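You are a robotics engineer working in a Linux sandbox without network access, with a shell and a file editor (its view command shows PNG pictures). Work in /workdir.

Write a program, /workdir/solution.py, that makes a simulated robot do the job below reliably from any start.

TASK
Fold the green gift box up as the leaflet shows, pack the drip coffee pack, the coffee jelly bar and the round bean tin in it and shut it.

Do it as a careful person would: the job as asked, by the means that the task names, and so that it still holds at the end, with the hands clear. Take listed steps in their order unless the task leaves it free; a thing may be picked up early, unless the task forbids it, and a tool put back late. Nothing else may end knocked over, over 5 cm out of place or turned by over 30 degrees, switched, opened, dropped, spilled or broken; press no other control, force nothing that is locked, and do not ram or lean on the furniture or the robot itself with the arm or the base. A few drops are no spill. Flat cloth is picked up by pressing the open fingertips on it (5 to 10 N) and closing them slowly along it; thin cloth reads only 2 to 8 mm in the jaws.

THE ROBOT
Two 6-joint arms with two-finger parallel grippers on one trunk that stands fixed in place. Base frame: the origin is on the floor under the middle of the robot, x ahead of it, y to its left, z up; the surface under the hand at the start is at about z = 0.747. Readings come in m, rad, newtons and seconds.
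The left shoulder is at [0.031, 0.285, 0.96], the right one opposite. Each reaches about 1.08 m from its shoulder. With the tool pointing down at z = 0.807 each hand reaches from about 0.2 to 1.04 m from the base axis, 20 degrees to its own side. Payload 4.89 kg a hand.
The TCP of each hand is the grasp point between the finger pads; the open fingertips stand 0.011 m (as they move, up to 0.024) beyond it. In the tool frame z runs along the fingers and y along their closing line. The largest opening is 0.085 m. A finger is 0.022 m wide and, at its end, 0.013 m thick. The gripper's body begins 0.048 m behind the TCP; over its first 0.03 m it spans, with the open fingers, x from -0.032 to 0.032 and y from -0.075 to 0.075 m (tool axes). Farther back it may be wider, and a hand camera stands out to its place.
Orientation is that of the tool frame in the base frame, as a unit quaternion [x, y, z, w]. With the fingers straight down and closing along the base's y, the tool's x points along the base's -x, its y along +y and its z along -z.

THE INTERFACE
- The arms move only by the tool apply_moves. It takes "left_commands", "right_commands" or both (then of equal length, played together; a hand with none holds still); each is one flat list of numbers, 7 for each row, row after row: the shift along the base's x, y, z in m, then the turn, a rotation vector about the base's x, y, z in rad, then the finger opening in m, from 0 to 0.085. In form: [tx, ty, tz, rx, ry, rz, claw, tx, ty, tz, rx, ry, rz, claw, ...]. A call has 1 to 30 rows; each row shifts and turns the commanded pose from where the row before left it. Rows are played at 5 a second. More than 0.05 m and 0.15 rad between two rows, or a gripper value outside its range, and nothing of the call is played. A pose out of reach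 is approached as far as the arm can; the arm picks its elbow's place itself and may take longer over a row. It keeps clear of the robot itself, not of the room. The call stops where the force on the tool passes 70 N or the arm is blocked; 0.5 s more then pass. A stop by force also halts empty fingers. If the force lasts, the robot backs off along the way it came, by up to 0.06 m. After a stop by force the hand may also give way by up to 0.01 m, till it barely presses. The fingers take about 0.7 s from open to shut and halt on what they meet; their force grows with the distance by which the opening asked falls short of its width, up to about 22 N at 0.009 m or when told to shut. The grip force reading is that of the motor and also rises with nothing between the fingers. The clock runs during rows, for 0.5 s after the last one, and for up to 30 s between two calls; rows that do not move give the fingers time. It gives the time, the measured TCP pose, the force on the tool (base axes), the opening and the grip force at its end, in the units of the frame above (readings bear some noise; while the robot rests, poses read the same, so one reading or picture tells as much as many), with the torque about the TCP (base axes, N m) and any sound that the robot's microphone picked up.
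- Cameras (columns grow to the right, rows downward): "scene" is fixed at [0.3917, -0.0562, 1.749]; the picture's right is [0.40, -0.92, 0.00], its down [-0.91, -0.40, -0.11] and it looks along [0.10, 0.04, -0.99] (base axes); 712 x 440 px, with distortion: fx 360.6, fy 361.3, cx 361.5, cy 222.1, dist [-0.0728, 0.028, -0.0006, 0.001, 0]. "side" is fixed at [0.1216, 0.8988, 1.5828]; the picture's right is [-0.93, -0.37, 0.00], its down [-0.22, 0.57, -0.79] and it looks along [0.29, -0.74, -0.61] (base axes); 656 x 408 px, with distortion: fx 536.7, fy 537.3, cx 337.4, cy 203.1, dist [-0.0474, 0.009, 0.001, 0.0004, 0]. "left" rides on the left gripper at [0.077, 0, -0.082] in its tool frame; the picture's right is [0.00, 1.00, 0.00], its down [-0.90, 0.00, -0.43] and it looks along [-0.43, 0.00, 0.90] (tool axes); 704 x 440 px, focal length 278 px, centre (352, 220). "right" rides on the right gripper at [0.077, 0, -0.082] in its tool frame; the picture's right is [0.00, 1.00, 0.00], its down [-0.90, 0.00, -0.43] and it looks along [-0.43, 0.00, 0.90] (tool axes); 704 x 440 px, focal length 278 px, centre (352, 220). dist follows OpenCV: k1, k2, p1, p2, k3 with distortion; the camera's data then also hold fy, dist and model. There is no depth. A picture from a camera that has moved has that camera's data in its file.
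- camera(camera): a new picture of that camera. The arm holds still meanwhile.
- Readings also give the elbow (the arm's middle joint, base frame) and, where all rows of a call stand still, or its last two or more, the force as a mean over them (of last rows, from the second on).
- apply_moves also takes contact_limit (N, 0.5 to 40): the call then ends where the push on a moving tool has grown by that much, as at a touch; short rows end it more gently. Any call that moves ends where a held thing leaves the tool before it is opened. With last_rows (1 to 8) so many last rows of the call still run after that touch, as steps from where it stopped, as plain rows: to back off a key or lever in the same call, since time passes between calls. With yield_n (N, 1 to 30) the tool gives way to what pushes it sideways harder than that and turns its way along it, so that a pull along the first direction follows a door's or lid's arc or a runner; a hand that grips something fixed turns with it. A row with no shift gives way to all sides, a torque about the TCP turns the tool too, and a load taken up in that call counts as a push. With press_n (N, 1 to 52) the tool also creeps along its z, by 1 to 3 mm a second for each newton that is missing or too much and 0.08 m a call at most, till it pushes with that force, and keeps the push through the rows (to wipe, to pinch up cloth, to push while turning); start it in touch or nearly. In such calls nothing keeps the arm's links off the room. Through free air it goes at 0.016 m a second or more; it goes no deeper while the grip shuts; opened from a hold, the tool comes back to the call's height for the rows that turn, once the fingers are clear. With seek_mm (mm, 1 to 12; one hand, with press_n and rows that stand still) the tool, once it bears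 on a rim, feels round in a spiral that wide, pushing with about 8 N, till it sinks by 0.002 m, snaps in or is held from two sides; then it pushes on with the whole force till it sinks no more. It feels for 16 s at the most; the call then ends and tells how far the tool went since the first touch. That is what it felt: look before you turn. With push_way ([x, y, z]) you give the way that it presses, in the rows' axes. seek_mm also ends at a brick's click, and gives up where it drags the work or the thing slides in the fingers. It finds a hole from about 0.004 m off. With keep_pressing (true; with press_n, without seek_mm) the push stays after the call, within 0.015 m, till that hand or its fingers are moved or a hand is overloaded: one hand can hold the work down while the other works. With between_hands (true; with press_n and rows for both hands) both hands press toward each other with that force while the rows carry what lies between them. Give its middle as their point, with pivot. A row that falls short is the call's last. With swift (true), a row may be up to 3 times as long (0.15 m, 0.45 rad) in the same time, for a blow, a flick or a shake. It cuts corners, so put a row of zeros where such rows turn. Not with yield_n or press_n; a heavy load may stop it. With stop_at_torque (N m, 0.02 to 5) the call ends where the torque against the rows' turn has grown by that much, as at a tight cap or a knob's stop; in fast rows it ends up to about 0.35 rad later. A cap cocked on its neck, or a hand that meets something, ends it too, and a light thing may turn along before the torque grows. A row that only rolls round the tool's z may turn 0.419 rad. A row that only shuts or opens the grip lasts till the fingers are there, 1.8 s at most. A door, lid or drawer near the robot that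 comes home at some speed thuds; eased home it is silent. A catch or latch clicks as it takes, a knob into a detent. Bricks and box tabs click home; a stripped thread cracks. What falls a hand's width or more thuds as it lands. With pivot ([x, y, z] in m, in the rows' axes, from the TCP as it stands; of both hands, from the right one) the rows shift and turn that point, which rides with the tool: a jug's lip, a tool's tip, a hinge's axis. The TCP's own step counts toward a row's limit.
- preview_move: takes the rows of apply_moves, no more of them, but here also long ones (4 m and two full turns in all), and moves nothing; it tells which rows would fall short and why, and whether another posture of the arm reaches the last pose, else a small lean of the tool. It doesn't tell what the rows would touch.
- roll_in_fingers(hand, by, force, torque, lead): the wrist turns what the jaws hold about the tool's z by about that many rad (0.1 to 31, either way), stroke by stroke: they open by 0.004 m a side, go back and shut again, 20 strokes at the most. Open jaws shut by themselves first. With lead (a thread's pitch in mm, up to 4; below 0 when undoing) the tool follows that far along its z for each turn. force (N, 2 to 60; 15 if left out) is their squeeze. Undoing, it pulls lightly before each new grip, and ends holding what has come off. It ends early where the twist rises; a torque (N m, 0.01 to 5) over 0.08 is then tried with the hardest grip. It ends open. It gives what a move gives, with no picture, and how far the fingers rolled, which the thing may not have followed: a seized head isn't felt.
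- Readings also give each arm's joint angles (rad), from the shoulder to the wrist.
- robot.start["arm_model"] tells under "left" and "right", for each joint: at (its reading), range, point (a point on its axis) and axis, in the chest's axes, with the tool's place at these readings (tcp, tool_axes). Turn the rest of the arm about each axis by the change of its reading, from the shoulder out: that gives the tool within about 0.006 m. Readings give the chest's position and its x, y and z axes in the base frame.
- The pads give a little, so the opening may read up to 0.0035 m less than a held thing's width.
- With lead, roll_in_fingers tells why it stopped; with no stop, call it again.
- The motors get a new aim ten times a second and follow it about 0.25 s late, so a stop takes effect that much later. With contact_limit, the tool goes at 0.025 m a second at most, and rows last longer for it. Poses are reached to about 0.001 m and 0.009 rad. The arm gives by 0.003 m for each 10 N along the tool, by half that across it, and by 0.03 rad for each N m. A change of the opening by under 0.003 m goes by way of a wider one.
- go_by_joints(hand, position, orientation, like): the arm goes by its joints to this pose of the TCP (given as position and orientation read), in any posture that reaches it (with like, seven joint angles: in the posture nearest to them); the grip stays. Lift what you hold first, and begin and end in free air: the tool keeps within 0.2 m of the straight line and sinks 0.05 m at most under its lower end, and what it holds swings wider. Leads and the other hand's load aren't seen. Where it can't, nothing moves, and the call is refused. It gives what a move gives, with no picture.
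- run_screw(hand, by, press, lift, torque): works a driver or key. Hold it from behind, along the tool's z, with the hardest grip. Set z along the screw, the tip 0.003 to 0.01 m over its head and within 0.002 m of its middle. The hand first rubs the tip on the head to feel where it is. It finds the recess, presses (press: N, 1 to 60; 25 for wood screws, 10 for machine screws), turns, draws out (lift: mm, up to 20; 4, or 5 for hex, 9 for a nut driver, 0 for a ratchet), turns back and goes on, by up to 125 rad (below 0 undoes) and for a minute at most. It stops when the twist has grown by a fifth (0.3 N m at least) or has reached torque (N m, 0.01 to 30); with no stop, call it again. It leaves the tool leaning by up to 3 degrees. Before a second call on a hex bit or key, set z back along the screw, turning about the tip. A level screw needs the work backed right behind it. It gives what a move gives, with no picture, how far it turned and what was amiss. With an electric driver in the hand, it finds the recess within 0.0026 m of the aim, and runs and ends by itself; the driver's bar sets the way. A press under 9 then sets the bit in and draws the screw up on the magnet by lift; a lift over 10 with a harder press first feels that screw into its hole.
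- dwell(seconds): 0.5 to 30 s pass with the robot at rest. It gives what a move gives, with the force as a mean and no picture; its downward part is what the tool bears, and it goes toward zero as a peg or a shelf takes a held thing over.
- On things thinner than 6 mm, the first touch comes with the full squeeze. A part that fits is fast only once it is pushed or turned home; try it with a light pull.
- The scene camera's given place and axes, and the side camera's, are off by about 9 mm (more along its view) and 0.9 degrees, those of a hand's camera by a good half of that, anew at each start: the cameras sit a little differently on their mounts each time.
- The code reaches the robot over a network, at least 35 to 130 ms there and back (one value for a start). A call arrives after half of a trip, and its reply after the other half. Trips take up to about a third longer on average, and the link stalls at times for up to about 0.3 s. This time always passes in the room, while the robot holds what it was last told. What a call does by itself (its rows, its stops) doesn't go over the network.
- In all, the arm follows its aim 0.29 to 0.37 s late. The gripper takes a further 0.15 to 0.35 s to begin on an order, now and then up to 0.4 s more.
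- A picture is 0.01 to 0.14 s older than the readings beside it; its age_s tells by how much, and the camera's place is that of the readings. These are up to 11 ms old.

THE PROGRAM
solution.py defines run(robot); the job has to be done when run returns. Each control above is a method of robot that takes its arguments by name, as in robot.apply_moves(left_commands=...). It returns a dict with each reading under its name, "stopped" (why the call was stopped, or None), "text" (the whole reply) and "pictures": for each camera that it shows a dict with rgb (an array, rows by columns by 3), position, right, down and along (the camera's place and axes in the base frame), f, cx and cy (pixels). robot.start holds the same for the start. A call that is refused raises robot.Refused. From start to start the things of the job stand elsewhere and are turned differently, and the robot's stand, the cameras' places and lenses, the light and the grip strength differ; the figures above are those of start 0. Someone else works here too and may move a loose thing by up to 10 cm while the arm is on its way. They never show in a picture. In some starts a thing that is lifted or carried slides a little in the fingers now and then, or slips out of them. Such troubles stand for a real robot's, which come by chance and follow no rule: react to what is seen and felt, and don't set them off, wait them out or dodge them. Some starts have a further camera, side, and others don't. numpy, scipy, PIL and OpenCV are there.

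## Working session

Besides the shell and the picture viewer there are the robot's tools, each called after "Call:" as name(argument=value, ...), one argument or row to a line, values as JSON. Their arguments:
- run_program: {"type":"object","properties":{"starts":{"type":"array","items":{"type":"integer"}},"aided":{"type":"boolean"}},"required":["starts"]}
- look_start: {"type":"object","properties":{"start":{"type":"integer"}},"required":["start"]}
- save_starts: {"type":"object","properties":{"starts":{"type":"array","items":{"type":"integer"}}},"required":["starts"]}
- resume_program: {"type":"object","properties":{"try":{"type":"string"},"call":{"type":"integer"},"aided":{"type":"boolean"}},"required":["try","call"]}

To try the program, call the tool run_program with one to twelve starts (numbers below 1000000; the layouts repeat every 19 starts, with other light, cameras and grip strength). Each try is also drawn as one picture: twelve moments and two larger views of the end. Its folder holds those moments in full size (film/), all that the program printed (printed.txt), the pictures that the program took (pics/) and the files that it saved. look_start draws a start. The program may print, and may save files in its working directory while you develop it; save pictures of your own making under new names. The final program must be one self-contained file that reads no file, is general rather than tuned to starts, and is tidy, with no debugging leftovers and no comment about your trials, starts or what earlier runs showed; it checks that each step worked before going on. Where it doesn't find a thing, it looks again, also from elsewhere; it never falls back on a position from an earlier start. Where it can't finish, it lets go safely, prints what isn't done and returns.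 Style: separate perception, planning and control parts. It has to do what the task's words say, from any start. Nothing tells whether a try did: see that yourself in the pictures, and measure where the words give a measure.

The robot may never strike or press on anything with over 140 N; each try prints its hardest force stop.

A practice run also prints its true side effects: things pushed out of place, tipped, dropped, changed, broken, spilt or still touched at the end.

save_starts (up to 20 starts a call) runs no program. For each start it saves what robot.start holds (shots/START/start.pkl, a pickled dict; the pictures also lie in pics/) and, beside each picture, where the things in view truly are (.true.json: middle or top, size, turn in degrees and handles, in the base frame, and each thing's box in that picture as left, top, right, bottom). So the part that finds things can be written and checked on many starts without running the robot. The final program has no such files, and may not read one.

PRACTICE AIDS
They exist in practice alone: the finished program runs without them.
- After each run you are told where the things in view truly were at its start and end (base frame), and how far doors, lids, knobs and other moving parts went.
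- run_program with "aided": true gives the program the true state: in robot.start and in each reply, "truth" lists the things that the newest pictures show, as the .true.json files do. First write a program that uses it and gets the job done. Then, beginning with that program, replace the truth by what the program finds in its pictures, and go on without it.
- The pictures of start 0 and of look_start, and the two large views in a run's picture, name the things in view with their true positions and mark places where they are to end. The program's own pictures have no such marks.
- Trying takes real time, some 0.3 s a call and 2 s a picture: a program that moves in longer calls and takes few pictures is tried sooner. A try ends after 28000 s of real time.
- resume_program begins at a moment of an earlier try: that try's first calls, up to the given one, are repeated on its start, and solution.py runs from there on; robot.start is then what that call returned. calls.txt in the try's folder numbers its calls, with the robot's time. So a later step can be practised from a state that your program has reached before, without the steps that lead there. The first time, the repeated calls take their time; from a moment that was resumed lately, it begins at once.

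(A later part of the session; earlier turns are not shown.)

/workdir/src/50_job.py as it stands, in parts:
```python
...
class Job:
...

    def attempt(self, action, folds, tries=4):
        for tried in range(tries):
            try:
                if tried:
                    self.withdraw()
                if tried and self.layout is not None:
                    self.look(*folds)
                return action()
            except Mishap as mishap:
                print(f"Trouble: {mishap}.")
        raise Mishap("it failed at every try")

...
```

Call:
resume_program(
  try="089_start343",
  call=465,
  aided=true,
)

```text
start 343: the program ran to its end; ended at 890 s after 193 calls; force stops 0; side effects: none; picture: runs/091_start343/film.png
truly, at the start (base frame, m): green gift box middle [0.687, -0.023, 0.748], turned -108.0 degrees; drip coffee pack middle [0.653, 0.31, 0.758], turned 94.0 degrees; green gift box inside top [0.691, -0.024, 0.749], turned -108.0 degrees; coffee jelly bar middle [0.779, 0.296, 0.757], turned -14.0 degrees; round bean tin middle [0.582, -0.368, 0.758], turned -103.0 degrees; green gift box right inner wall middle [0.628, -0.205, 0.748], turned to 0.0 degrees (shut 90.0, open 0.0); green gift box right wall top middle [0.639, -0.173, 0.748], turned to 0.0 degrees (shut 90.0, open 0.0); green gift box right outer wall middle [0.649, -0.14, 0.748], turned to -0.0 degrees (shut 90.0, open 0.0); green gift box right front ear middle [0.57, -0.104, 0.748], turned to -0.0 degrees (shut 90.0, open 0.0); green gift box right back ear middle [0.735, -0.158, 0.748], turned to 0.0 degrees (shut 90.0, open 0.0); green gift box right lid wing middle [0.822, -0.179, 0.748], turned to 0.0 degrees (shut 90.0, open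 0.0); green gift box front wall middle [0.604, 0.004, 0.748], turned to 0.0 degrees (shut 90.0, open 0.0); green gift box back wall middle [0.771, -0.05, 0.748], turned to -0.0 degrees (shut 90.0, open 0.0); green gift box lid middle [0.854, -0.077, 0.748], turned to -0.0 degrees (shut 90.0, open 0.0); green gift box left front ear middle [0.64, 0.111, 0.748], turned to -0.0 degrees (shut 90.0, open 0.0); green gift box left outer wall middle [0.725, 0.094, 0.748], turned to -0.0 degrees (shut 90.0, open 0.0)
truly, at the end (base frame, m): green gift box middle [0.593, 0.176, 0.748], turned -85.0 degrees; drip coffee pack middle [0.592, 0.227, 0.76], turned -175.0 degrees; green gift box inside top [0.597, 0.176, 0.749], turned -85.0 degrees; coffee jelly bar middle [0.601, 0.114, 0.759], turned 6.0 degrees; round bean tin middle [0.594, 0.165, 0.76], turned 81.0 degrees; green gift box left lid wing middle [0.646, 0.287, 0.868], turned to 0.2 degrees (shut 90.0, open 0.0); green gift box right lid wing middle [0.665, 0.075, 0.868], turned to 1.2 degrees (shut 90.0, open 0.0); green gift box tuck flap middle [0.661, 0.182, 0.95], turned to 0.2 degrees (shut 90.0, open 0.0); green gift box left wall top middle [0.585, 0.264, 0.812], turned to 88.1 degrees (shut 90.0, open 0.0); green gift box right wall top middle [0.601, 0.087, 0.812], turned to 88.6 degrees (shut 90.0, open 0.0); green gift box left outer wall middle [0.585, 0.266, 0.78], turned to 89.6 degrees (shut 90.0, open 0.0); green gift box right outer wall middle [0.601, 0.085, 0.78], turned to 89.6 degrees (shut 90.0, open 0.0); green gift box left back ear middle [0.618, 0.267, 0.78], turned to 89.5 degrees (shut 90.0, open 0.0); green gift box left inner wall middle [0.585, 0.261, 0.781], turned to 91.2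 degrees (shut 90.0, open 0.0); green gift box right front ear middle [0.569, 0.084, 0.779], turned to 89.5 degrees (shut 90.0, open 0.0); green gift box right inner wall middle [0.6, 0.09, 0.781], turned to 90.8 degrees (shut 90.0, open 0.0)
truly, parts that move: green gift box right inner wall turns from 90 (shut) to 0 (open) degrees: 0 at the start, 0 to 90.8 on the way, 90.8 at the end; green gift box right wall top turns from 90 (shut) to 0 (open) degrees: 0 at the start, 0 to 88.6 on the way, 88.6 at the end; green gift box right outer wall turns from 90 (shut) to 0 (open) degrees: -0 at the start, -0 to 89.6 on the way, 89.6 at the end; green gift box right front ear turns from 90 (shut) to 0 (open) degrees: -0 at the start, -0 to 89.5 on the way, 89.5 at the end; green gift box right back ear turns from 90 (shut) to 0 (open) degrees: 0 at the start, 0 to 89.5 on the way, 89.5 at the end; green gift box right lid wing turns from 90 (shut) to 0 (open) degrees: 0 at the start, -0.7 to 1.2 on the way, 1.2 at the end; green gift box front wall turns from 90 (shut) to 0 (open) degrees: 0 at the start, 0 to 88.9 on the way, 88.9 at the end; green gift box back wall turns from 90 (shut) to 0 (open) degrees: -0 at the start, -0 to 86.3 on the way, 86.3 at the end
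```

```bash
cd /workdir && cat runs/091_start343/log.txt 2>/dev/null | grep -E "^(TIN|GOOD|PICKED|END|!!)|>>|bea=" | cut -c1-200 | tail -90
```

```text
  469 646s park:1210 L[0,-1,0]w85.1 R[0,0,0]w85.1 x=593 y=165 yaw=2 tilt=0 lw=0 rw=-1 rb=89 lb=88 ro=90 lo=90 rfe=90 lbe=90 ri=91 rbe=90 li=91 lfe=90 tu=0 lid=0 cof=(595,218,13,-178,0) jel=(598,104,12
TIN [0.599, -0.142, 0.758] 0
  478 656s  R[0,0,0]w54.5 ba=86 fr=89 bea=(600,-99,37,-90,90)
  479 657s  R[1,0,0]w54.5 bea=(600,-99,27,-90,90)
  480 659s  R[0,0,0]w60.4 bea=(597,-98,27,-89,83)
TIN [0.597, -0.098, 0.774] 83
GOOD 488 bean none
GOOD 492 bean (597,-98,84) SIDE q0.54 e(0.2,-0.2,0)
GOOD 494 bean (595,-97,-93) SIDE q0.74 e(-2.5,1.0,-4)
GOOD 496 bean (594,-98,-92) SIDE q0.79 e(-2.6,0.0,-2)
  498 682s pick:1346 R[0,0,0]w0.0 bea=(637,-98,11,-99,180)
GOOD 501 bean (637,-98,4) q0.87 e(-0.1,-0.1,-76)
GOOD 503 bean (637,-99,-2) q0.88 e(-0.0,-1.2,-83)
GOOD 505 bean (637,-100,0) q0.89 e(0.2,-1.9,-81)
  509 694s carry:1366<pick:1359 R[0,0,0]w53.8 bea=(636,-99,60,-100,180)
PICKED 0.022
  510 697s carry:1366 R[0,-1,0]w53.8 bea=(602,-121,61,172,180)
  511 700s put_down:1373 R[0,-1,2]w53.8 bea=(601,-121,11,172,180)
TIN [0.601, -0.121, 0.758] 180
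  521 716s  R[0,0,-2]w53.9 y=176 yaw=5 rw=1 cof=(592,227,13,-175,0) jel=(601,114,12,6,0) bea=(579,-82,41,130,90)
  522 717s  R[0,0,0]w53.9 bea=(579,-82,27,130,90)
  523 719s  R[1,0,0]w60.0 bea=(581,-80,27,92,83)
TIN [0.581, -0.08, 0.774] 83
GOOD 531 bean (582,-79,-45) SIDE q0.73 e(1.5,1.1,0)
GOOD 533 bean (584,-79,-47) SIDE q0.75 e(3.3,1.3,41)
GOOD 535 bean (584,-78,-48) SIDE q0.78 e(2.9,2.2,40)
  537 737s pick:1346 R[0,0,0]w0.0 bea=(604,-60,11,49,0)
GOOD 540 bean (605,-60,7) q0.64 e(1.0,0.0,-42)
GOOD 542 bean (606,-61,-4) q0.69 e(1.9,-0.6,-54)
  546 748s carry:1366<pick:1359 R[0,-1,0]w54.8 bea=(605,-61,61,49,0)
PICKED 0.022
  547 750s carry:1366 R[0,0,-1]w54.8 bea=(598,-122,63,97,0)
  548 753s put_down:1373 R[-2,-1,0]w54.8 bea=(597,-120,12,96,0)
TIN [0.597, -0.12, 0.758] 0
  557 765s  R[1,0,0]w54.7 bea=(597,-122,11,97,0)
  558 769s  R[0,0,0]w54.7 bea=(599,-119,37,40,90)
  559 770s  R[0,-1,1]w54.7 bea=(599,-119,27,40,90)
  560 772s  R[0,0,0]w60.6 bea=(597,-116,27,41,83)
TIN [0.597, -0.116, 0.774] 83
GOOD 568 bean none
GOOD 572 bean (596,-114,47) SIDE q0.63 e(-1.2,1.6,0)
GOOD 574 bean (595,-114,41) SIDE q0.71 e(-1.6,1.9,0)
GOOD 576 bean (593,-114,44) SIDE q0.74 e(-3.7,2.3,4)
  578 793s pick:1346 R[0,0,-1]w0.2 bea=(623,-149,11,31,180)
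GOOD 581 bean (622,-148,-4) q0.85 e(-0.9,1.1,-36)
GOOD 583 bean (623,-148,-6) q0.87 e(0.2,0.7,-37)
GOOD 585 bean (623,-149,4) q0.88 e(-0.4,0.2,-27)
  589 805s carry:1366<pick:1359 R[-1,0,-1]w53.2 bea=(623,-148,60,31,180)
PICKED 0.022
  590 807s carry:1366 R[0,1,0]w53.2 bea=(601,-122,59,-14,180)
  591 810s put_down:1373 R[0,0,1]w53.2 bea=(602,-121,11,-13,180)
TIN [0.602, -0.121, 0.758] 180
  601 826s  R[0,0,-1]w54.5 bea=(578,-50,40,-4,90)
  602 827s  R[1,0,0]w54.5 bea=(578,-51,28,-4,90)
  603 829s  R[0,0,1]w60.2 bea=(581,-47,27,-43,83)
TIN [0.581, -0.047, 0.774] 83
GOOD 616 bean none
GOOD 620 bean (582,-46,-10) SIDE q0.66 e(1.4,1.0,0)
GOOD 622 bean (579,-44,-8) SIDE q0.71 e(-1.9,3.1,35)
GOOD 624 bean (582,-44,-6) SIDE q0.76 e(0.6,2.8,37)
  626 856s pick:1346<bring:1630 R[0,0,0]w0.0 bea=(576,-86,11,74,180)
GOOD 629 bean (576,-86,-1) q0.86 e(-0.0,0.1,-75)
GOOD 631 bean (576,-86,-3) q0.89 e(-0.0,0.1,-77)
GOOD 633 bean (576,-86,-4) q0.89 e(-0.0,0.2,-78)
  637 868s carry:1366<pick:1359 R[-1,1,-1]w53.1 bea=(577,-86,60,75,180)
  638 869s carry:1366<bring:1631 R[0,0,-1]w53.1 bea=(594,-47,120,80,180)
  642 872s carry:1366<bring:1634 R[0,0,-1]w53.1 bea=(594,165,86,80,180)
  643 876s put_down:1373<bring:1635 R[0,0,-1]w53.1 bea=(594,165,25,80,180)
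  644 878s put_down:1377<bring:1635 R[1,1,0]w60.2 bea=(594,165,13,81,180)
GOOD 654 bean (595,166,-11) q0.90 e(0.9,1.0,0)
END [0.594, 0.165, 0.76] 180 [ 2.75170073e-05 -1.10453267e-02  1.30000000e-02]
```

```bash
cd /workdir && sed -i 's/def attempt(self, action, folds, tries=4)/def attempt(self, action, folds, tries=6)/' src/50_job.py && dev/build.sh final && python3 dev/lint.py | grep -v "unused local"; diff dev/final_089.py solution.py; cp solution.py dev/final_092.py; rm -rf dev/src_092; cp -r src dev/src_092; wc -l solution.py
```

```text
unused globals set()
prints ['print(f"Trouble: {mishap}.")', 'print(f"Could not {what}: {mishap}.")', 'print("Not done: " + "; ".join(what for what, _, _ in steps[done:]) + ".")', 'print("The box is folded, packed and shut.")']
False 1815 lines
191a192,195
> def distance(one, other):
>     return float(np.hypot(one.x - other.x, one.y - other.y))
> 
> 
241a246,249
>     def is_on_rim(self):
>         return self.length == self.height
> 
>     @property
263,264c271,273
<         if self.kind.is_round:
<             outline = [(cos(angle), sin(angle), 0) for angle in range(0, 360, 30)]
---
>         kind = self.kind
>         if kind.is_round or kind.is_on_rim:
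>             outline = [(cos(angle), sin(angle)) for angle in range(0, 360, 30)]
266,269c275,278
<             outline = [(1, 1, 0), (-1, 1, 0), (-1, -1, 0), (1, -1, 0)]
<         foot = (np.array(outline) * vec(self.kind.length, self.kind.width, 0) / 2) @ turn_matrix(Z, self.yaw).T
<         foot = foot + self.centre
<         top = foot + self.kind.height * Z
---
>             outline = [(1, 1), (-1, 1), (-1, -1), (1, -1)]
>         ends = np.array([[(a, end, b) if kind.is_on_rim else (a, b, end) for a, b in outline] for end in (1, -1)])
>         ends = (ends + Z) * vec(kind.length, kind.width, kind.height) / 2
>         top, foot = ends @ turn_matrix(Z, self.yaw).T + self.centre
850a860,870
> def tipping(good, hand, heading, box, table):
>     """The shut fingertips' way against the top of a tall good on the table, toward the side with more room."""
>     def room(way):
>         flat = good.moved(0, way * 0.04)
>         return table[around(flat, 0.05)].all(), distance(flat, box)
> 
>     way = max((1, -1), key=room)
>     return [good_grip(good.moved(0, way * v), hand, height, heading)
>             for v, height in ((-0.035, 0.04), (-0.035, 0.007), (0.008, 0.007), (0.008, 0.04))]
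> 
> 
1139,1142d1158
< def distance(one, other):
<     return float(np.hypot(one.x - other.x, one.y - other.y))
< 
< 
1179c1195
<     def attempt(self, action, folds, tries=4):
---
>     def attempt(self, action, folds, tries=6):
1316c1332,1333
<         """Picks a good up after a last look from close by, and returns the hand that has it."""
---
>         """Picks a good up after a last look from close by, and returns the hand that has it. One that stands on
>         its edge is laid flat first."""
1319c1336
<         for _ in range(6):
---
>         for _ in range(8):
1326c1343,1346
<                 break
---
>                 if not good.kind.is_tall:
>                     break
>                 arms.grip(hand, 0.0)
>                 arms.go(hand, tipping(good, hand, heading, self.box, self.layout.table), speed=0.05)
1814 solution.py
```

Call:
run_program(
  starts=[352,353,354,355,356,357,358,359,360,361,362,363],
)

```text
start 352: the program ran to its end; ended at 739 s after 495 calls; force stops 0; side effects: none; picture: runs/092_start352/film.png
truly, at the start (base frame, m): green gift box middle [0.677, -0.052, 0.748], turned -98.0 degrees; drip coffee pack middle [0.665, 0.262, 0.758], turned 97.0 degrees; green gift box inside top [0.681, -0.052, 0.749], turned -98.0 degrees; coffee jelly bar middle [0.722, 0.346, 0.757], turned -180.0 degrees; round bean tin middle [0.62, -0.37, 0.758], turned -73.0 degrees; green gift box right wall top middle [0.654, -0.207, 0.748], turned to 0.0 degrees (shut 90.0, open 0.0); green gift box right inner wall middle [0.649, -0.241, 0.748], turned to 0.0 degrees (shut 90.0, open 0.0); green gift box right outer wall middle [0.659, -0.173, 0.748], turned to -0.0 degrees (shut 90.0, open 0.0); green gift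 box right back ear middle [0.746, -0.176, 0.748], turned to 0.0 degrees (shut 90.0, open 0.0); green gift box right front ear middle [0.575, -0.151, 0.748], turned to -0.0 degrees (shut 90.0, open 0.0); green gift box right lid wing middle [0.835, -0.183, 0.748], turned to 0.0 degrees (shut 90.0, open 0.0); green gift box back wall middle [0.764, -0.065, 0.748], turned to -0.0 degrees (shut 90.0, open 0.0); green gift box left inner wall middle [0.705, 0.137, 0.748], turned to 0.0 degrees (shut 90.0, open 0.0); green gift box front wall middle [0.59, -0.039, 0.748], turned to 0.0 degrees (shut 90.0, open 0.0); green gift box lid middle [0.85, -0.077, 0.748], turned to -0.0 degrees (shut 90.0, open 0.0); green gift box left wall top middle [0.7, 0.104, 0.748], turned to 0.0 degrees (shut 90.0, open 0.0)
truly, at the end (base frame, m): green gift box middle [0.653, 0.067, 0.748], turned -89.0 degrees; drip coffee pack middle [0.653, 0.118, 0.76], turned -178.0 degrees; green gift box inside top [0.657, 0.067, 0.749], turned -89.0 degrees; coffee jelly bar middle [0.655, 0.008, 0.759], turned -175.0 degrees; round bean tin middle [0.654, 0.058, 0.76], turned -76.0 degrees; green gift box left wall top middle [0.65, 0.156, 0.812], turned to 88.3 degrees (shut 90.0, open 0.0); green gift box right wall top middle [0.655, -0.021, 0.812], turned to 88.3 degrees (shut 90.0, open 0.0); green gift box left lid wing middle [0.651, 0.15, 0.787], turned to 89.0 degrees (shut 90.0, open 0.0); green gift box left outer wall middle [0.65, 0.158, 0.78], turned to 89.6 degrees (shut 90.0, open 0.0); green gift box left inner wall middle [0.65, 0.153, 0.781], turned to 91.0 degrees (shut 90.0, open 0.0); green gift box right lid wing middle [0.655, -0.016, 0.787], turned to 89.0 degrees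 (shut 90.0, open 0.0); green gift box right outer wall middle [0.655, -0.024, 0.78], turned to 89.6 degrees (shut 90.0, open 0.0); green gift box left back ear middle [0.682, 0.157, 0.778], turned to 89.5 degrees (shut 90.0, open 0.0); green gift box left front ear middle [0.619, 0.155, 0.778], turned to 89.5 degrees (shut 90.0, open 0.0); green gift box right inner wall middle [0.655, -0.019, 0.781], turned to 91.1 degrees (shut 90.0, open 0.0); green gift box right front ear middle [0.624, -0.022, 0.778], turned to 89.5 degrees (shut 90.0, open 0.0)
truly, parts that move: green gift box right wall top turns from 90 (shut) to 0 (open) degrees: 0 at the start, 0 to 98.4 on the way, 88.3 at the end; green gift box right inner wall turns from 90 (shut) to 0 (open) degrees: 0 at the start, 0 to 105.6 on the way, 91.1 at the end; green gift box right outer wall turns from 90 (shut) to 0 (open) degrees: -0 at the start, -0.5 to 90 on the way, 89.6 at the end; green gift box right back ear turns from 90 (shut) to 0 (open) degrees: 0 at the start, 0 to 143.4 on the way, 89.5 at the end; green gift box right front ear turns from 90 (shut) to 0 (open) degrees: -0 at the start, -0 to 134 on the way, 89.5 at the end; green gift box right lid wing turns from 90 (shut) to 0 (open) degrees: 0 at the start, -10 to 93 on the way, 89 at the end; green gift box back wall turns from 90 (shut) to 0 (open) degrees: -0 at the start, -0.1 to 90.2 on the way, 90 at the end; green gift box left inner wall turns from 90 (shut) to 0 (open) degrees: 0 at the start, 0 to 97.6 on the way, 91 at the end
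The box is folded, packed and shut.

start 353: the program ran to its end; ended at 718 s after 464 calls; force stops 0; side effects: none; picture: runs/092_start353/film.png
truly, at the start (base frame, m): green gift box middle [0.502, 0.049, 0.748], turned -98.0 degrees; drip coffee pack middle [0.675, 0.518, 0.758], turned 150.0 degrees; green gift box inside top [0.506, 0.048, 0.749], turned -98.0 degrees; coffee jelly bar middle [0.648, 0.374, 0.757], turned -29.0 degrees; round bean tin middle [0.498, -0.275, 0.758], turned -62.0 degrees; green gift box right back ear middle [0.572, -0.075, 0.748], turned to 0.0 degrees (shut 90.0, open 0.0); green gift box right outer wall middle [0.485, -0.073, 0.748], turned to -0.0 degrees (shut 90.0, open 0.0); green gift box right wall top middle [0.481, -0.107, 0.748], turned to 0.0 degrees (shut 90.0, open 0.0); green gift box right inner wall middle [0.476, -0.141, 0.748], turned to 0.0 degrees (shut 90.0, open 0.0); green gift box right lid wing middle [0.662, -0.081, 0.748], turned to 0.0 degrees (shut 90.0, open 0.0); green gift box back wall middle [0.589, 0.037, 0.748], turned to -0.0 degrees (shut 90.0, open 0.0); green gift box lid middle [0.675, 0.025, 0.748], turned to -0.0 degrees (shut 90.0, open 0.0); green gift box right front ear middle [0.401, -0.052, 0.748], turned to -0.0 degrees (shut 90.0, open 0.0); green gift box front wall middle [0.415, 0.061, 0.748], turned to 0.0 degrees (shut 90.0, open 0.0); green gift box tuck flap middle [0.758, 0.014, 0.748], turned to -0.0 degrees (shut 90.0, open 0.0); green gift box left back ear middle [0.603, 0.149, 0.748], turned to 0.0 degrees (shut 90.0, open 0.0)
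truly, at the end (base frame, m): green gift box middle [0.601, 0.07, 0.748], turned -91.0 degrees; drip coffee pack middle [0.604, 0.119, 0.76], turned 178.0 degrees; green gift box inside top [0.605, 0.07, 0.749], turned -91.0 degrees; coffee jelly bar middle [0.596, 0.009, 0.759], turned -2.0 degrees; round bean tin middle [0.595, 0.055, 0.76], turned -60.0 degrees; green gift box left wall top middle [0.603, 0.158, 0.812], turned to 87.2 degrees (shut 90.0, open 0.0); green gift box right wall top middle [0.599, -0.019, 0.812], turned to 88.1 degrees (shut 90.0, open 0.0); green gift box left lid wing middle [0.602, 0.153, 0.789], turned to 89.0 degrees (shut 90.0, open 0.0); green gift box right lid wing middle [0.598, -0.013, 0.789], turned to 89.0 degrees (shut 90.0, open 0.0); green gift box left outer wall middle [0.603, 0.161, 0.78], turned to 89.6 degrees (shut 90.0, open 0.0); green gift box right outer wall middle [0.599, -0.021, 0.78], turned to 89.6 degrees (shut 90.0, open 0.0); green gift box left inner wall middle [0.603, 0.155, 0.781], turned to 92.2 degrees (shut 90.0, open 0.0); green gift box right inner wall middle [0.599, -0.016, 0.781], turned to 91.2 degrees (shut 90.0, open 0.0); green gift box left front ear middle [0.571, 0.159, 0.779], turned to 89.5 degrees (shut 90.0, open 0.0); green gift box left back ear middle [0.634, 0.158, 0.778], turned to 89.5 degrees (shut 90.0, open 0.0); green gift box right back ear middle [0.63, -0.02, 0.778], turned to 89.5 degrees (shut 90.0, open 0.0)
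truly, parts that move: green gift box right back ear turns from 90 (shut) to 0 (open) degrees: 0 at the start, 0 to 137 on the way, 89.5 at the end; green gift box right outer wall turns from 90 (shut) to 0 (open) degrees: -0 at the start, -0.1 to 90.4 on the way, 89.6 at the end; green gift box right wall top turns from 90 (shut) to 0 (open) degrees: 0 at the start, -0.2 to 103.9 on the way, 88.1 at the end; green gift box right inner wall turns from 90 (shut) to 0 (open) degrees: 0 at the start, 0 to 92 on the way, 91.2 at the end; green gift box right lid wing turns from 90 (shut) to 0 (open) degrees: 0 at the start, -9.7 to 94.4 on the way, 89 at the end; green gift box back wall turns from 90 (shut) to 0 (open) degrees: -0 at the start, -0 to 90.2 on the way, 90.2 at the end; green gift box lid turns from 90 (shut) to 0 (open) degrees: -0 at the start, -7.2 to 88.9 on the way, 88.9 at the end; green gift box right front ear turns from 90 (shut) to 0 (open) degrees: -0 at the start, -0 to 133 on the way, 89.5 at the end
The box is folded, packed and shut.

start 354: the program ran to its end; ended at 751 s after 479 calls; force stops 0; side effects: none; picture: runs/092_start354/film.png
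truly, at the start (base frame, m): green gift box middle [0.662, 0.08, 0.748], turned -96.0 degrees; drip coffee pack middle [0.75, 0.351, 0.758], turned -55.0 degrees; green gift box inside top [0.666, 0.08, 0.749], turned -96.0 degrees; coffee jelly bar middle [0.854, 0.253, 0.757], turned 98.0 degrees; round bean tin middle [0.706, -0.396, 0.758], turned 154.0 degrees; green gift box right inner wall middle [0.642, -0.11, 0.748], turned to 0.0 degrees (shut 90.0, open 0.0); green gift box left inner wall middle [0.683, 0.27, 0.748], turned to 0.0 degrees (shut 90.0, open 0.0); green gift box right wall top middle [0.645, -0.076, 0.748], turned to 0.0 degrees (shut 90.0, open 0.0); green gift box right front ear middle [0.564, -0.023, 0.748], turned to -0.0 degrees (shut 90.0, open 0.0); green gift box right outer wall middle [0.649, -0.042, 0.748], turned to -0.0 degrees (shut 90.0, open 0.0); green gift box left wall top middle [0.679, 0.236, 0.748], turned to 0.0 degrees (shut 90.0, open 0.0); green gift box left outer wall middle [0.675, 0.202, 0.748], turned to -0.0 degrees (shut 90.0, open 0.0); green gift box right back ear middle [0.736, -0.042, 0.748], turned to 0.0 degrees (shut 90.0, open 0.0); green gift box left front ear middle [0.588, 0.202, 0.748], turned to -0.0 degrees (shut 90.0, open 0.0); green gift box left back ear middle [0.76, 0.183, 0.748], turned to 0.0 degrees (shut 90.0, open 0.0); green gift box front wall middle [0.575, 0.089, 0.748], turned to 0.0 degrees (shut 90.0, open 0.0)
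truly, at the end (base frame, m): green gift box middle [0.613, 0.068, 0.748], turned -92.0 degrees; drip coffee pack middle [0.617, 0.12, 0.76], turned -3.0 degrees; green gift box inside top [0.617, 0.068, 0.749], turned -92.0 degrees; coffee jelly bar middle [0.613, 0.009, 0.759], turned 177.0 degrees; round bean tin middle [0.612, 0.058, 0.76], turned 151.0 degrees; green gift box left wall top middle [0.617, 0.157, 0.812], turned to 88.3 degrees (shut 90.0, open 0.0); green gift box right wall top middle [0.61, -0.02, 0.812], turned to 88.5 degrees (shut 90.0, open 0.0); green gift box left lid wing middle [0.617, 0.151, 0.788], turned to 89.0 degrees (shut 90.0, open 0.0); green gift box right lid wing middle [0.61, -0.015, 0.788], turned to 89.0 degrees (shut 90.0, open 0.0); green gift box left outer wall middle [0.617, 0.159, 0.78], turned to 89.6 degrees (shut 90.0, open 0.0); green gift box right outer wall middle [0.61, -0.023, 0.78], turned to 89.6 degrees (shut 90.0, open 0.0); green gift box left inner wall middle [0.617, 0.154, 0.781], turned to 91.1 degrees (shut 90.0, open 0.0); green gift box right inner wall middle [0.61, -0.018, 0.781], turned to 90.9 degrees (shut 90.0, open 0.0); green gift box left front ear middle [0.586, 0.158, 0.779], turned to 89.5 degrees (shut 90.0, open 0.0); green gift box right back ear middle [0.641, -0.022, 0.779], turned to 89.5 degrees (shut 90.0, open 0.0); green gift box left back ear middle [0.649, 0.155, 0.779], turned to 89.5 degrees (shut 90.0, open 0.0)
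truly, parts that move: green gift box right inner wall turns from 90 (shut) to 0 (open) degrees: 0 at the start, 0 to 98.4 on the way, 90.9 at the end; green gift box left inner wall turns from 90 (shut) to 0 (open) degrees: 0 at the start, 0 to 98 on the way, 91.1 at the end; green gift box right wall top turns from 90 (shut) to 0 (open) degrees: 0 at the start, -0.2 to 98.1 on the way, 88.5 at the end; green gift box right front ear turns from 90 (shut) to 0 (open) degrees: -0 at the start, -0 to 135.9 on the way, 89.5 at the end; green gift box right outer wall turns from 90 (shut) to 0 (open) degrees: -0 at the start, -0.5 to 91.1 on the way, 89.6 at the end; green gift box left wall top turns from 90 (shut) to 0 (open) degrees: 0 at the start, 0 to 99.5 on the way, 88.3 at the end; green gift box left outer wall turns from 90 (shut) to 0 (open) degrees: -0 at the start, -0.5 to 90.8 on the way, 89.6 at the end; green gift box right back ear turns from 90 (shut) to 0 (open) degrees: 0 at the start, 0 to 141.8 on the way, 89.5 at the end
The box is folded, packed and shut.

start 355: the program ran to its end; ended at 784 s after 517 calls; force stops 0; side effects: none; picture: runs/092_start355/film.png
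truly, at the start (base frame, m): green gift box middle [0.715, 0.079, 0.748], turned -129.0 degrees; drip coffee pack middle [0.646, 0.267, 0.758], turned -55.0 degrees; green gift box inside top [0.718, 0.076, 0.749], turned -129.0 degrees; coffee jelly bar middle [0.861, 0.333, 0.757], turned -118.0 degrees; round bean tin middle [0.728, -0.373, 0.758], turned -95.0 degrees; green gift box right inner wall middle [0.596, -0.071, 0.748], turned to 0.0 degrees (shut 90.0, open 0.0); green gift box right wall top middle [0.617, -0.045, 0.748], turned to 0.0 degrees (shut 90.0, open 0.0); green gift box right outer wall middle [0.638, -0.018, 0.748], turned to -0.0 degrees (shut 90.0, open 0.0); green gift box right back ear middle [0.712, -0.064, 0.748], turned to 0.0 degrees (shut 90.0, open 0.0); green gift box right front ear middle [0.577, 0.044, 0.748], turned to -0.0 degrees (shut 90.0, open 0.0); green gift box left front ear middle [0.718, 0.221, 0.748], turned to -0.0 degrees (shut 90.0, open 0.0); green gift box right lid wing middle [0.786, -0.114, 0.748], turned to 0.0 degrees (shut 90.0, open 0.0); green gift box left inner wall middle [0.834, 0.228, 0.748], turned to 0.0 degrees (shut 90.0, open 0.0); green gift box left wall top middle [0.813, 0.202, 0.748], turned to 0.0 degrees (shut 90.0, open 0.0); green gift box left outer wall middle [0.791, 0.175, 0.748], turned to -0.0 degrees (shut 90.0, open 0.0); green gift box back wall middle [0.784, 0.024, 0.748], turned to -0.0 degrees (shut 90.0, open 0.0)
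truly, at the end (base frame, m): green gift box middle [0.672, 0.065, 0.748], turned -92.0 degrees; drip coffee pack middle [0.675, 0.115, 0.76], turned -2.0 degrees; green gift box inside top [0.676, 0.065, 0.749], turned -92.0 degrees; round bean tin middle [0.669, 0.056, 0.76], turned -101.0 degrees; green gift box right wall top middle [0.67, -0.023, 0.812], turned to 88.7 degrees (shut 90.0, open 0.0); green gift box left wall top middle [0.675, 0.154, 0.812], turned to 87.0 degrees (shut 90.0, open 0.0); green gift box right lid wing middle [0.669, -0.017, 0.788], turned to 89.0 degrees (shut 90.0, open 0.0); green gift box left lid wing middle [0.674, 0.148, 0.788], turned to 89.0 degrees (shut 90.0, open 0.0); green gift box right outer wall middle [0.67, -0.026, 0.78], turned to 89.6 degrees (shut 90.0, open 0.0); green gift box left outer wall middle [0.675, 0.156, 0.78], turned to 89.6 degrees (shut 90.0, open 0.0); green gift box right inner wall middle [0.67, -0.02, 0.781], turned to 90.7 degrees (shut 90.0, open 0.0); green gift box left inner wall middle [0.675, 0.151, 0.781], turned to 92.4 degrees (shut 90.0, open 0.0); green gift box left front ear middle [0.643, 0.155, 0.779], turned to 89.5 degrees (shut 90.0, open 0.0); green gift box right front ear middle [0.638, -0.022, 0.779], turned to 89.5 degrees (shut 90.0, open 0.0); green gift box right back ear middle [0.701, -0.024, 0.778], turned to 89.5 degrees (shut 90.0, open 0.0); green gift box left back ear middle [0.705, 0.153, 0.778], turned to 89.5 degrees (shut 90.0, open 0.0)
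truly, parts that move: green gift box right inner wall turns from 90 (shut) to 0 (open) degrees: 0 at the start, 0 to 101 on the way, 90.7 at the end; green gift box right wall top turns from 90 (shut) to 0 (open) degrees: 0 at the start, -0.1 to 101.5 on the way, 88.7 at the end; green gift box right outer wall turns from 90 (shut) to 0 (open) degrees: -0 at the start, -0 to 90.4 on the way, 89.6 at the end; green gift box right back ear turns from 90 (shut) to 0 (open) degrees: 0 at the start, 0 to 140.1 on the way, 89.5 at the end; green gift box right front ear turns from 90 (shut) to 0 (open) degrees: -0 at the start, -0 to 135.4 on the way, 89.5 at the end; green gift box left front ear turns from 90 (shut) to 0 (open) degrees: -0 at the start, -0 to 134.9 on the way, 89.5 at the end; green gift box right lid wing turns from 90 (shut) to 0 (open) degrees: 0 at the start, -10 to 94.4 on the way, 89 at the end; green gift box left inner wall turns from 90 (shut) to 0 (open) degrees: 0 at the start, 0 to 96.9 on the way, 92.4 at the end
Trouble: the left inner wall did not come flat.
The box is folded, packed and shut.

start 356: the program ran to its end; ended at 788 s after 492 calls; force stops 0; side effects: none; picture: runs/092_start356/film.png
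truly, at the start (base frame, m): green gift box middle [0.748, -0.01, 0.748], turned -36.0 degrees; drip coffee pack middle [0.669, 0.207, 0.758], turned 22.0 degrees; green gift box inside top [0.75, -0.007, 0.749], turned -36.0 degrees; coffee jelly bar middle [0.822, 0.326, 0.757], turned -119.0 degrees; round bean tin middle [0.707, -0.296, 0.758], turned -104.0 degrees; green gift box left inner wall middle [0.593, 0.102, 0.748], turned to -0.0 degrees (shut 90.0, open 0.0); green gift box left wall top middle [0.621, 0.082, 0.748], turned to -0.0 degrees (shut 90.0, open 0.0); green gift box left outer wall middle [0.648, 0.062, 0.748], turned to -0.0 degrees (shut 90.0, open 0.0); green gift box left back ear middle [0.707, 0.126, 0.748], turned to 0.0 degrees (shut 90.0, open 0.0); green gift box left front ear middle [0.605, -0.013, 0.748], turned to -0.0 degrees (shut 90.0, open 0.0); green gift box left lid wing middle [0.765, 0.194, 0.748], turned to 0.0 degrees (shut 90.0, open 0.0); green gift box right front ear middle [0.788, -0.147, 0.748], turned to -0.0 degrees (shut 90.0, open 0.0); green gift box front wall middle [0.696, -0.081, 0.748], turned to 0.0 degrees (shut 90.0, open 0.0); green gift box back wall middle [0.8, 0.061, 0.748], turned to -0.0 degrees (shut 90.0, open 0.0); slotted drain cover middle [0.75, -0.65, 0.879], turned -90.0 degrees; green gift box lid middle [0.851, 0.131, 0.748], turned to -0.0 degrees (shut 90.0, open 0.0)
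truly, at the end (base frame, m): green gift box middle [0.643, 0.073, 0.748], turned -96.0 degrees; drip coffee pack middle [0.653, 0.121, 0.76], turned -7.0 degrees; green gift box inside top [0.647, 0.072, 0.749], turned -96.0 degrees; coffee jelly bar middle [0.639, 0.015, 0.759], turned 174.0 degrees; green gift box right wall top middle [0.634, -0.016, 0.812], turned to 87.4 degrees (shut 90.0, open 0.0); green gift box left wall top middle [0.652, 0.161, 0.812], turned to 88.5 degrees (shut 90.0, open 0.0); green gift box right lid wing middle [0.635, -0.01, 0.788], turned to 89.0 degrees (shut 90.0, open 0.0); green gift box right outer wall middle [0.634, -0.018, 0.78], turned to 89.6 degrees (shut 90.0, open 0.0); green gift box left lid wing middle [0.651, 0.155, 0.788], turned to 89.0 degrees (shut 90.0, open 0.0); green gift box right back ear middle [0.665, -0.019, 0.778], turned to 89.5 degrees (shut 90.0, open 0.0); green gift box right inner wall middle [0.635, -0.013, 0.781], turned to 91.9 degrees (shut 90.0, open 0.0); green gift box left outer wall middle [0.652, 0.163, 0.78], turned to 89.6 degrees (shut 90.0, open 0.0); green gift box left front ear middle [0.621, 0.164, 0.779], turned to 89.5 degrees (shut 90.0, open 0.0); green gift box left inner wall middle [0.652, 0.158, 0.781], turned to 90.9 degrees (shut 90.0, open 0.0); green gift box right front ear middle [0.603, -0.012, 0.779], turned to 89.5 degrees (shut 90.0, open 0.0); green gift box left back ear middle [0.683, 0.158, 0.778], turned to 89.5 degrees (shut 90.0, open 0.0)
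truly, parts that move: green gift box left inner wall turns from 90 (shut) to 0 (open) degrees: -0 at the start, -0.1 to 107 on the way, 90.9 at the end; green gift box left wall top turns from 90 (shut) to 0 (open) degrees: -0 at the start, -0.1 to 103.6 on the way, 88.5 at the end; green gift box left outer wall turns from 90 (shut) to 0 (open) degrees: -0 at the start, -0.5 to 90.4 on the way, 89.6 at the end; green gift box left back ear turns from 90 (shut) to 0 (open) degrees: 0 at the start, 0 to 137.9 on the way, 89.5 at the end; green gift box left front ear turns from 90 (shut) to 0 (open) degrees: -0 at the start, -0 to 133.6 on the way, 89.5 at the end; green gift box left lid wing turns from 90 (shut) to 0 (open) degrees: 0 at the start, -0.2 to 97.3 on the way, 89 at the end; green gift box right front ear turns from 90 (shut) to 0 (open) degrees: -0 at the start, -0 to 140.3 on the way, 89.5 at the end; green gift box front wall turns from 90 (shut) to 0 (open) degrees: 0 at the start, -24.6 to 136.2 on the way, 89.6 at the end
The box is folded, packed and shut.

start 357: the program ran to its end; ended at 785 s after 520 calls; force stops 0; side effects: none; picture: runs/092_start357/film.png
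truly, at the start (base frame, m): green gift box middle [0.583, 0.046, 0.748], turned -78.0 degrees; drip coffee pack middle [0.548, 0.461, 0.758], turned -125.0 degrees; green gift box inside top [0.587, 0.047, 0.749], turned -78.0 degrees; coffee jelly bar middle [0.465, 0.262, 0.757], turned -102.0 degrees; round bean tin middle [0.531, -0.242, 0.758], turned 24.0 degrees; green gift box right front ear middle [0.521, -0.082, 0.748], turned to -0.0 degrees (shut 90.0, open 0.0); green gift box right wall top middle [0.615, -0.108, 0.748], turned to 0.0 degrees (shut 90.0, open 0.0); green gift box right outer wall middle [0.608, -0.074, 0.748], turned to -0.0 degrees (shut 90.0, open 0.0); green gift box right inner wall middle [0.622, -0.141, 0.748], turned to 0.0 degrees (shut 90.0, open 0.0); green gift box front wall middle [0.497, 0.028, 0.748], turned to 0.0 degrees (shut 90.0, open 0.0); green gift box right back ear middle [0.691, -0.047, 0.748], turned to 0.0 degrees (shut 90.0, open 0.0); green gift box left inner wall middle [0.544, 0.233, 0.748], turned to 0.0 degrees (shut 90.0, open 0.0); green gift box back wall middle [0.669, 0.064, 0.748], turned to -0.0 degrees (shut 90.0, open 0.0); green gift box left wall top middle [0.551, 0.2, 0.748], turned to 0.0 degrees (shut 90.0, open 0.0); green gift box left outer wall middle [0.558, 0.167, 0.748], turned to -0.0 degrees (shut 90.0, open 0.0); green gift box right lid wing middle [0.777, -0.023, 0.748], turned to 0.0 degrees (shut 90.0, open 0.0)
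truly, at the end (base frame, m): green gift box middle [0.599, 0.074, 0.748], turned -92.0 degrees; drip coffee pack middle [0.604, 0.125, 0.76], turned 178.0 degrees; green gift box inside top [0.603, 0.073, 0.749], turned -92.0 degrees; coffee jelly bar middle [0.595, 0.014, 0.759], turned 179.0 degrees; round bean tin middle [0.596, 0.064, 0.76], turned 24.0 degrees; green gift box left wall top middle [0.602, 0.162, 0.812], turned to 87.7 degrees (shut 90.0, open 0.0); green gift box right wall top middle [0.596, -0.015, 0.812], turned to 88.2 degrees (shut 90.0, open 0.0); green gift box right lid wing middle [0.598, -0.009, 0.788], turned to 89.0 degrees (shut 90.0, open 0.0); green gift box left lid wing middle [0.603, 0.156, 0.788], turned to 89.0 degrees (shut 90.0, open 0.0); green gift box right outer wall middle [0.596, -0.017, 0.78], turned to 89.6 degrees (shut 90.0, open 0.0); green gift box left outer wall middle [0.602, 0.165, 0.78], turned to 89.6 degrees (shut 90.0, open 0.0); green gift box right inner wall middle [0.596, -0.012, 0.781], turned to 91.2 degrees (shut 90.0, open 0.0); green gift box left inner wall middle [0.602, 0.159, 0.781], turned to 91.6 degrees (shut 90.0, open 0.0); green gift box right back ear middle [0.628, -0.016, 0.779], turned to 89.5 degrees (shut 90.0, open 0.0); green gift box left front ear middle [0.571, 0.163, 0.779], turned to 89.5 degrees (shut 90.0, open 0.0); green gift box left back ear middle [0.634, 0.161, 0.779], turned to 89.5 degrees (shut 90.0, open 0.0)
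truly, parts that move: green gift box right front ear turns from 90 (shut) to 0 (open) degrees: -0 at the start, -0 to 132.4 on the way, 89.5 at the end; green gift box right wall top turns from 90 (shut) to 0 (open) degrees: 0 at the start, 0 to 102.7 on the way, 88.2 at the end; green gift box right outer wall turns from 90 (shut) to 0 (open) degrees: -0 at the start, -0 to 90.4 on the way, 89.6 at the end; green gift box right inner wall turns from 90 (shut) to 0 (open) degrees: 0 at the start, 0 to 96.2 on the way, 91.2 at the end; green gift box front wall turns from 90 (shut) to 0 (open) degrees: 0 at the start, -26 to 136.4 on the way, 89.7 at the end; green gift box right back ear turns from 90 (shut) to 0 (open) degrees: 0 at the start, 0 to 139.1 on the way, 89.5 at the end; green gift box left inner wall turns from 90 (shut) to 0 (open) degrees: 0 at the start, 0 to 92.4 on the way, 91.6 at the end; green gift box back wall turns from 90 (shut) to 0 (open) degrees: -0 at the start, -0 to 88.7 on the way, 88.7 at the end
Trouble: the coffee jelly bar is not in the fingers.
The box is folded, packed and shut.

start 358: the program ran to its end; ended at 808 s after 550 calls; force stops 1, the hardest at 70 N; side effects: none; picture: runs/092_start358/film.png
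truly, at the start (base frame, m): green gift box middle [0.596, 0.024, 0.748], turned -112.0 degrees; drip coffee pack middle [0.554, 0.315, 0.758], turned -90.0 degrees; green gift box inside top [0.6, 0.022, 0.749], turned -112.0 degrees; coffee jelly bar middle [0.682, 0.266, 0.758], turned -71.0 degrees; round bean tin middle [0.526, -0.252, 0.758], turned -167.0 degrees; green gift box right lid wing middle [0.72, -0.141, 0.748], turned to 0.0 degrees (shut 90.0, open 0.0); green gift box right back ear middle [0.634, -0.114, 0.748], turned to 0.0 degrees (shut 90.0, open 0.0); green gift box right inner wall middle [0.525, -0.154, 0.748], turned to 0.0 degrees (shut 90.0, open 0.0); green gift box lid middle [0.759, -0.042, 0.748], turned to -0.0 degrees (shut 90.0, open 0.0); green gift box right wall top middle [0.538, -0.122, 0.748], turned to 0.0 degrees (shut 90.0, open 0.0); green gift box left front ear middle [0.559, 0.161, 0.748], turned to -0.0 degrees (shut 90.0, open 0.0); green gift box tuck flap middle [0.836, -0.073, 0.748], turned to -0.0 degrees (shut 90.0, open 0.0); green gift box right outer wall middle [0.55, -0.09, 0.748], turned to -0.0 degrees (shut 90.0, open 0.0); green gift box back wall middle [0.678, -0.009, 0.748], turned to -0.0 degrees (shut 90.0, open 0.0); green gift box left wall top middle [0.655, 0.17, 0.748], turned to -0.0 degrees (shut 90.0, open 0.0); leaflet middle [0.909, -0.46, 0.88], turned -90.0 degrees
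truly, at the end (base frame, m): green gift box middle [0.604, 0.072, 0.748], turned -93.0 degrees; drip coffee pack middle [0.612, 0.124, 0.76], turned 175.0 degrees; green gift box inside top [0.608, 0.072, 0.749], turned -93.0 degrees; coffee jelly bar middle [0.599, 0.014, 0.759], turned -5.0 degrees; round bean tin middle [0.602, 0.062, 0.76], turned -172.0 degrees; green gift box right wall top middle [0.6, -0.017, 0.812], turned to 88.4 degrees (shut 90.0, open 0.0); green gift box left wall top middle [0.609, 0.161, 0.812], turned to 88.4 degrees (shut 90.0, open 0.0); green gift box right lid wing middle [0.6, -0.011, 0.788], turned to 89.0 degrees (shut 90.0, open 0.0); green gift box left lid wing middle [0.608, 0.155, 0.788], turned to 89.0 degrees (shut 90.0, open 0.0); green gift box right outer wall middle [0.6, -0.019, 0.78], turned to 89.6 degrees (shut 90.0, open 0.0); green gift box left outer wall middle [0.609, 0.163, 0.78], turned to 89.6 degrees (shut 90.0, open 0.0); green gift box right inner wall middle [0.6, -0.014, 0.781], turned to 90.9 degrees (shut 90.0, open 0.0); green gift box right back ear middle [0.631, -0.018, 0.778], turned to 89.5 degrees (shut 90.0, open 0.0); green gift box left inner wall middle [0.608, 0.158, 0.781], turned to 91.0 degrees (shut 90.0, open 0.0); green gift box left front ear middle [0.578, 0.162, 0.778], turned to 89.5 degrees (shut 90.0, open 0.0); green gift box right front ear middle [0.569, -0.015, 0.778], turned to 89.5 degrees (shut 90.0, open 0.0)
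truly, parts that move: green gift box right lid wing turns from 90 (shut) to 0 (open) degrees: 0 at the start, -10.5 to 94.4 on the way, 89 at the end; green gift box right back ear turns from 90 (shut) to 0 (open) degrees: 0 at the start, 0 to 138.9 on the way, 89.5 at the end; green gift box right inner wall turns from 90 (shut) to 0 (open) degrees: 0 at the start, 0 to 94.4 on the way, 90.9 at the end; green gift box lid turns from 90 (shut) to 0 (open) degrees: -0 at the start, -7.2 to 90.1 on the way, 90.1 at the end; green gift box right wall top turns from 90 (shut) to 0 (open) degrees: 0 at the start, 0 to 104.1 on the way, 88.4 at the end; green gift box left front ear turns from 90 (shut) to 0 (open) degrees: -0 at the start, -0 to 134.7 on the way, 89.5 at the end; green gift box tuck flap turns from 90 (shut) to 0 (open) degrees: -0 at the start, -0 to 137 on the way, 89.5 at the end; green gift box right outer wall turns from 90 (shut) to 0 (open) degrees: -0 at the start, -0.1 to 90.6 on the way, 89.6 at the end
Trouble: stopped in row 3 (left hand): the force on the tool passed its limit at 70 N (the readings are from after the stop).
The box is folded, packed and shut.

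start 359: the program ran to its end; ended at 753 s after 524 calls; force stops 0; side effects: none; picture: runs/092_start359/film.png
truly, at the start (base frame, m): green gift box middle [0.613, 0.08, 0.748], turned -75.0 degrees; drip coffee pack middle [0.589, 0.318, 0.76], turned -12.0 degrees; green gift box inside top [0.617, 0.081, 0.749], turned -75.0 degrees; coffee jelly bar middle [0.783, 0.147, 0.759], turned -175.0 degrees; round bean tin middle [0.597, -0.225, 0.758], turned 21.0 degrees; green gift box left inner wall middle [0.563, 0.264, 0.748], turned to -0.0 degrees (shut 90.0, open 0.0); green gift box left wall top middle [0.572, 0.232, 0.748], turned to -0.0 degrees (shut 90.0, open 0.0); green gift box left outer wall middle [0.581, 0.199, 0.748], turned to 0.0 degrees (shut 90.0, open 0.0); green gift box left back ear middle [0.667, 0.212, 0.748], turned to 0.0 degrees (shut 90.0, open 0.0); green gift box left lid wing middle [0.755, 0.228, 0.748], turned to 0.0 degrees (shut 90.0, open 0.0); green gift box left front ear middle [0.5, 0.167, 0.748], turned to -0.0 degrees (shut 90.0, open 0.0); green gift box right front ear middle [0.559, -0.052, 0.748], turned to -0.0 degrees (shut 90.0, open 0.0); green gift box right inner wall middle [0.663, -0.105, 0.748], turned to -0.0 degrees (shut 90.0, open 0.0); green gift box right wall top middle [0.654, -0.072, 0.748], turned to -0.0 degrees (shut 90.0, open 0.0); green gift box right outer wall middle [0.645, -0.039, 0.748], turned to -0.0 degrees (shut 90.0, open 0.0); green gift box back wall middle [0.698, 0.103, 0.748], turned to 0.0 degrees (shut 90.0, open 0.0)
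truly, at the end (base frame, m): green gift box middle [0.604, 0.068, 0.748], turned -94.0 degrees; drip coffee pack middle [0.609, 0.118, 0.76], turned -6.0 degrees; green gift box inside top [0.608, 0.068, 0.749], turned -94.0 degrees; coffee jelly bar middle [0.598, 0.008, 0.759], turned 177.0 degrees; round bean tin middle [0.602, 0.059, 0.76], turned 14.0 degrees; green gift box right wall top middle [0.598, -0.02, 0.812], turned to 88.0 degrees (shut 90.0, open 0.0); green gift box left wall top middle [0.61, 0.157, 0.812], turned to 87.7 degrees (shut 90.0, open 0.0); green gift box right lid wing middle [0.599, -0.014, 0.786], turned to 89.1 degrees (shut 90.0, open 0.0); green gift box right outer wall middle [0.598, -0.023, 0.78], turned to 89.6 degrees (shut 90.0, open 0.0); green gift box left lid wing middle [0.609, 0.151, 0.786], turned to 89.1 degrees (shut 90.0, open 0.0); green gift box right inner wall middle [0.598, -0.017, 0.781], turned to 91.4 degrees (shut 90.0, open 0.0); green gift box left outer wall middle [0.61, 0.159, 0.78], turned to 89.6 degrees (shut 90.0, open 0.0); green gift box right back ear middle [0.629, -0.022, 0.778], turned to 89.5 degrees (shut 90.0, open 0.0); green gift box left inner wall middle [0.609, 0.154, 0.781], turned to 91.7 degrees (shut 90.0, open 0.0); green gift box left front ear middle [0.578, 0.159, 0.778], turned to 89.5 degrees (shut 90.0, open 0.0); green gift box right front ear middle [0.567, -0.018, 0.778], turned to 89.5 degrees (shut 90.0, open 0.0)
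truly, parts that move: green gift box left inner wall turns from 90 (shut) to 0 (open) degrees: -0 at the start, -0 to 92.7 on the way, 91.7 at the end; green gift box left wall top turns from 90 (shut) to 0 (open) degrees: -0 at the start, -0.3 to 102.1 on the way, 87.7 at the end; green gift box left outer wall turns from 90 (shut) to 0 (open) degrees: 0 at the start, -0.5 to 91.3 on the way, 89.6 at the end; green gift box left back ear turns from 90 (shut) to 0 (open) degrees: 0 at the start, 0 to 137.2 on the way, 89.5 at the end; green gift box left lid wing turns from 90 (shut) to 0 (open) degrees: 0 at the start, 0 to 95 on the way, 89.1 at the end; green gift box left front ear turns from 90 (shut) to 0 (open) degrees: -0 at the start, -0.1 to 137.4 on the way, 89.5 at the end; green gift box right front ear turns from 90 (shut) to 0 (open) degrees: -0 at the start, -0 to 134.8 on the way, 89.5 at the end; green gift box right inner wall turns from 90 (shut) to 0 (open) degrees: -0 at the start, -0 to 105.9 on the way, 91.4 at the end
The box is folded, packed and shut.

start 360: the program ran to its end; ended at 818 s after 544 calls; force stops 0; side effects: none; picture: runs/092_start360/film.png
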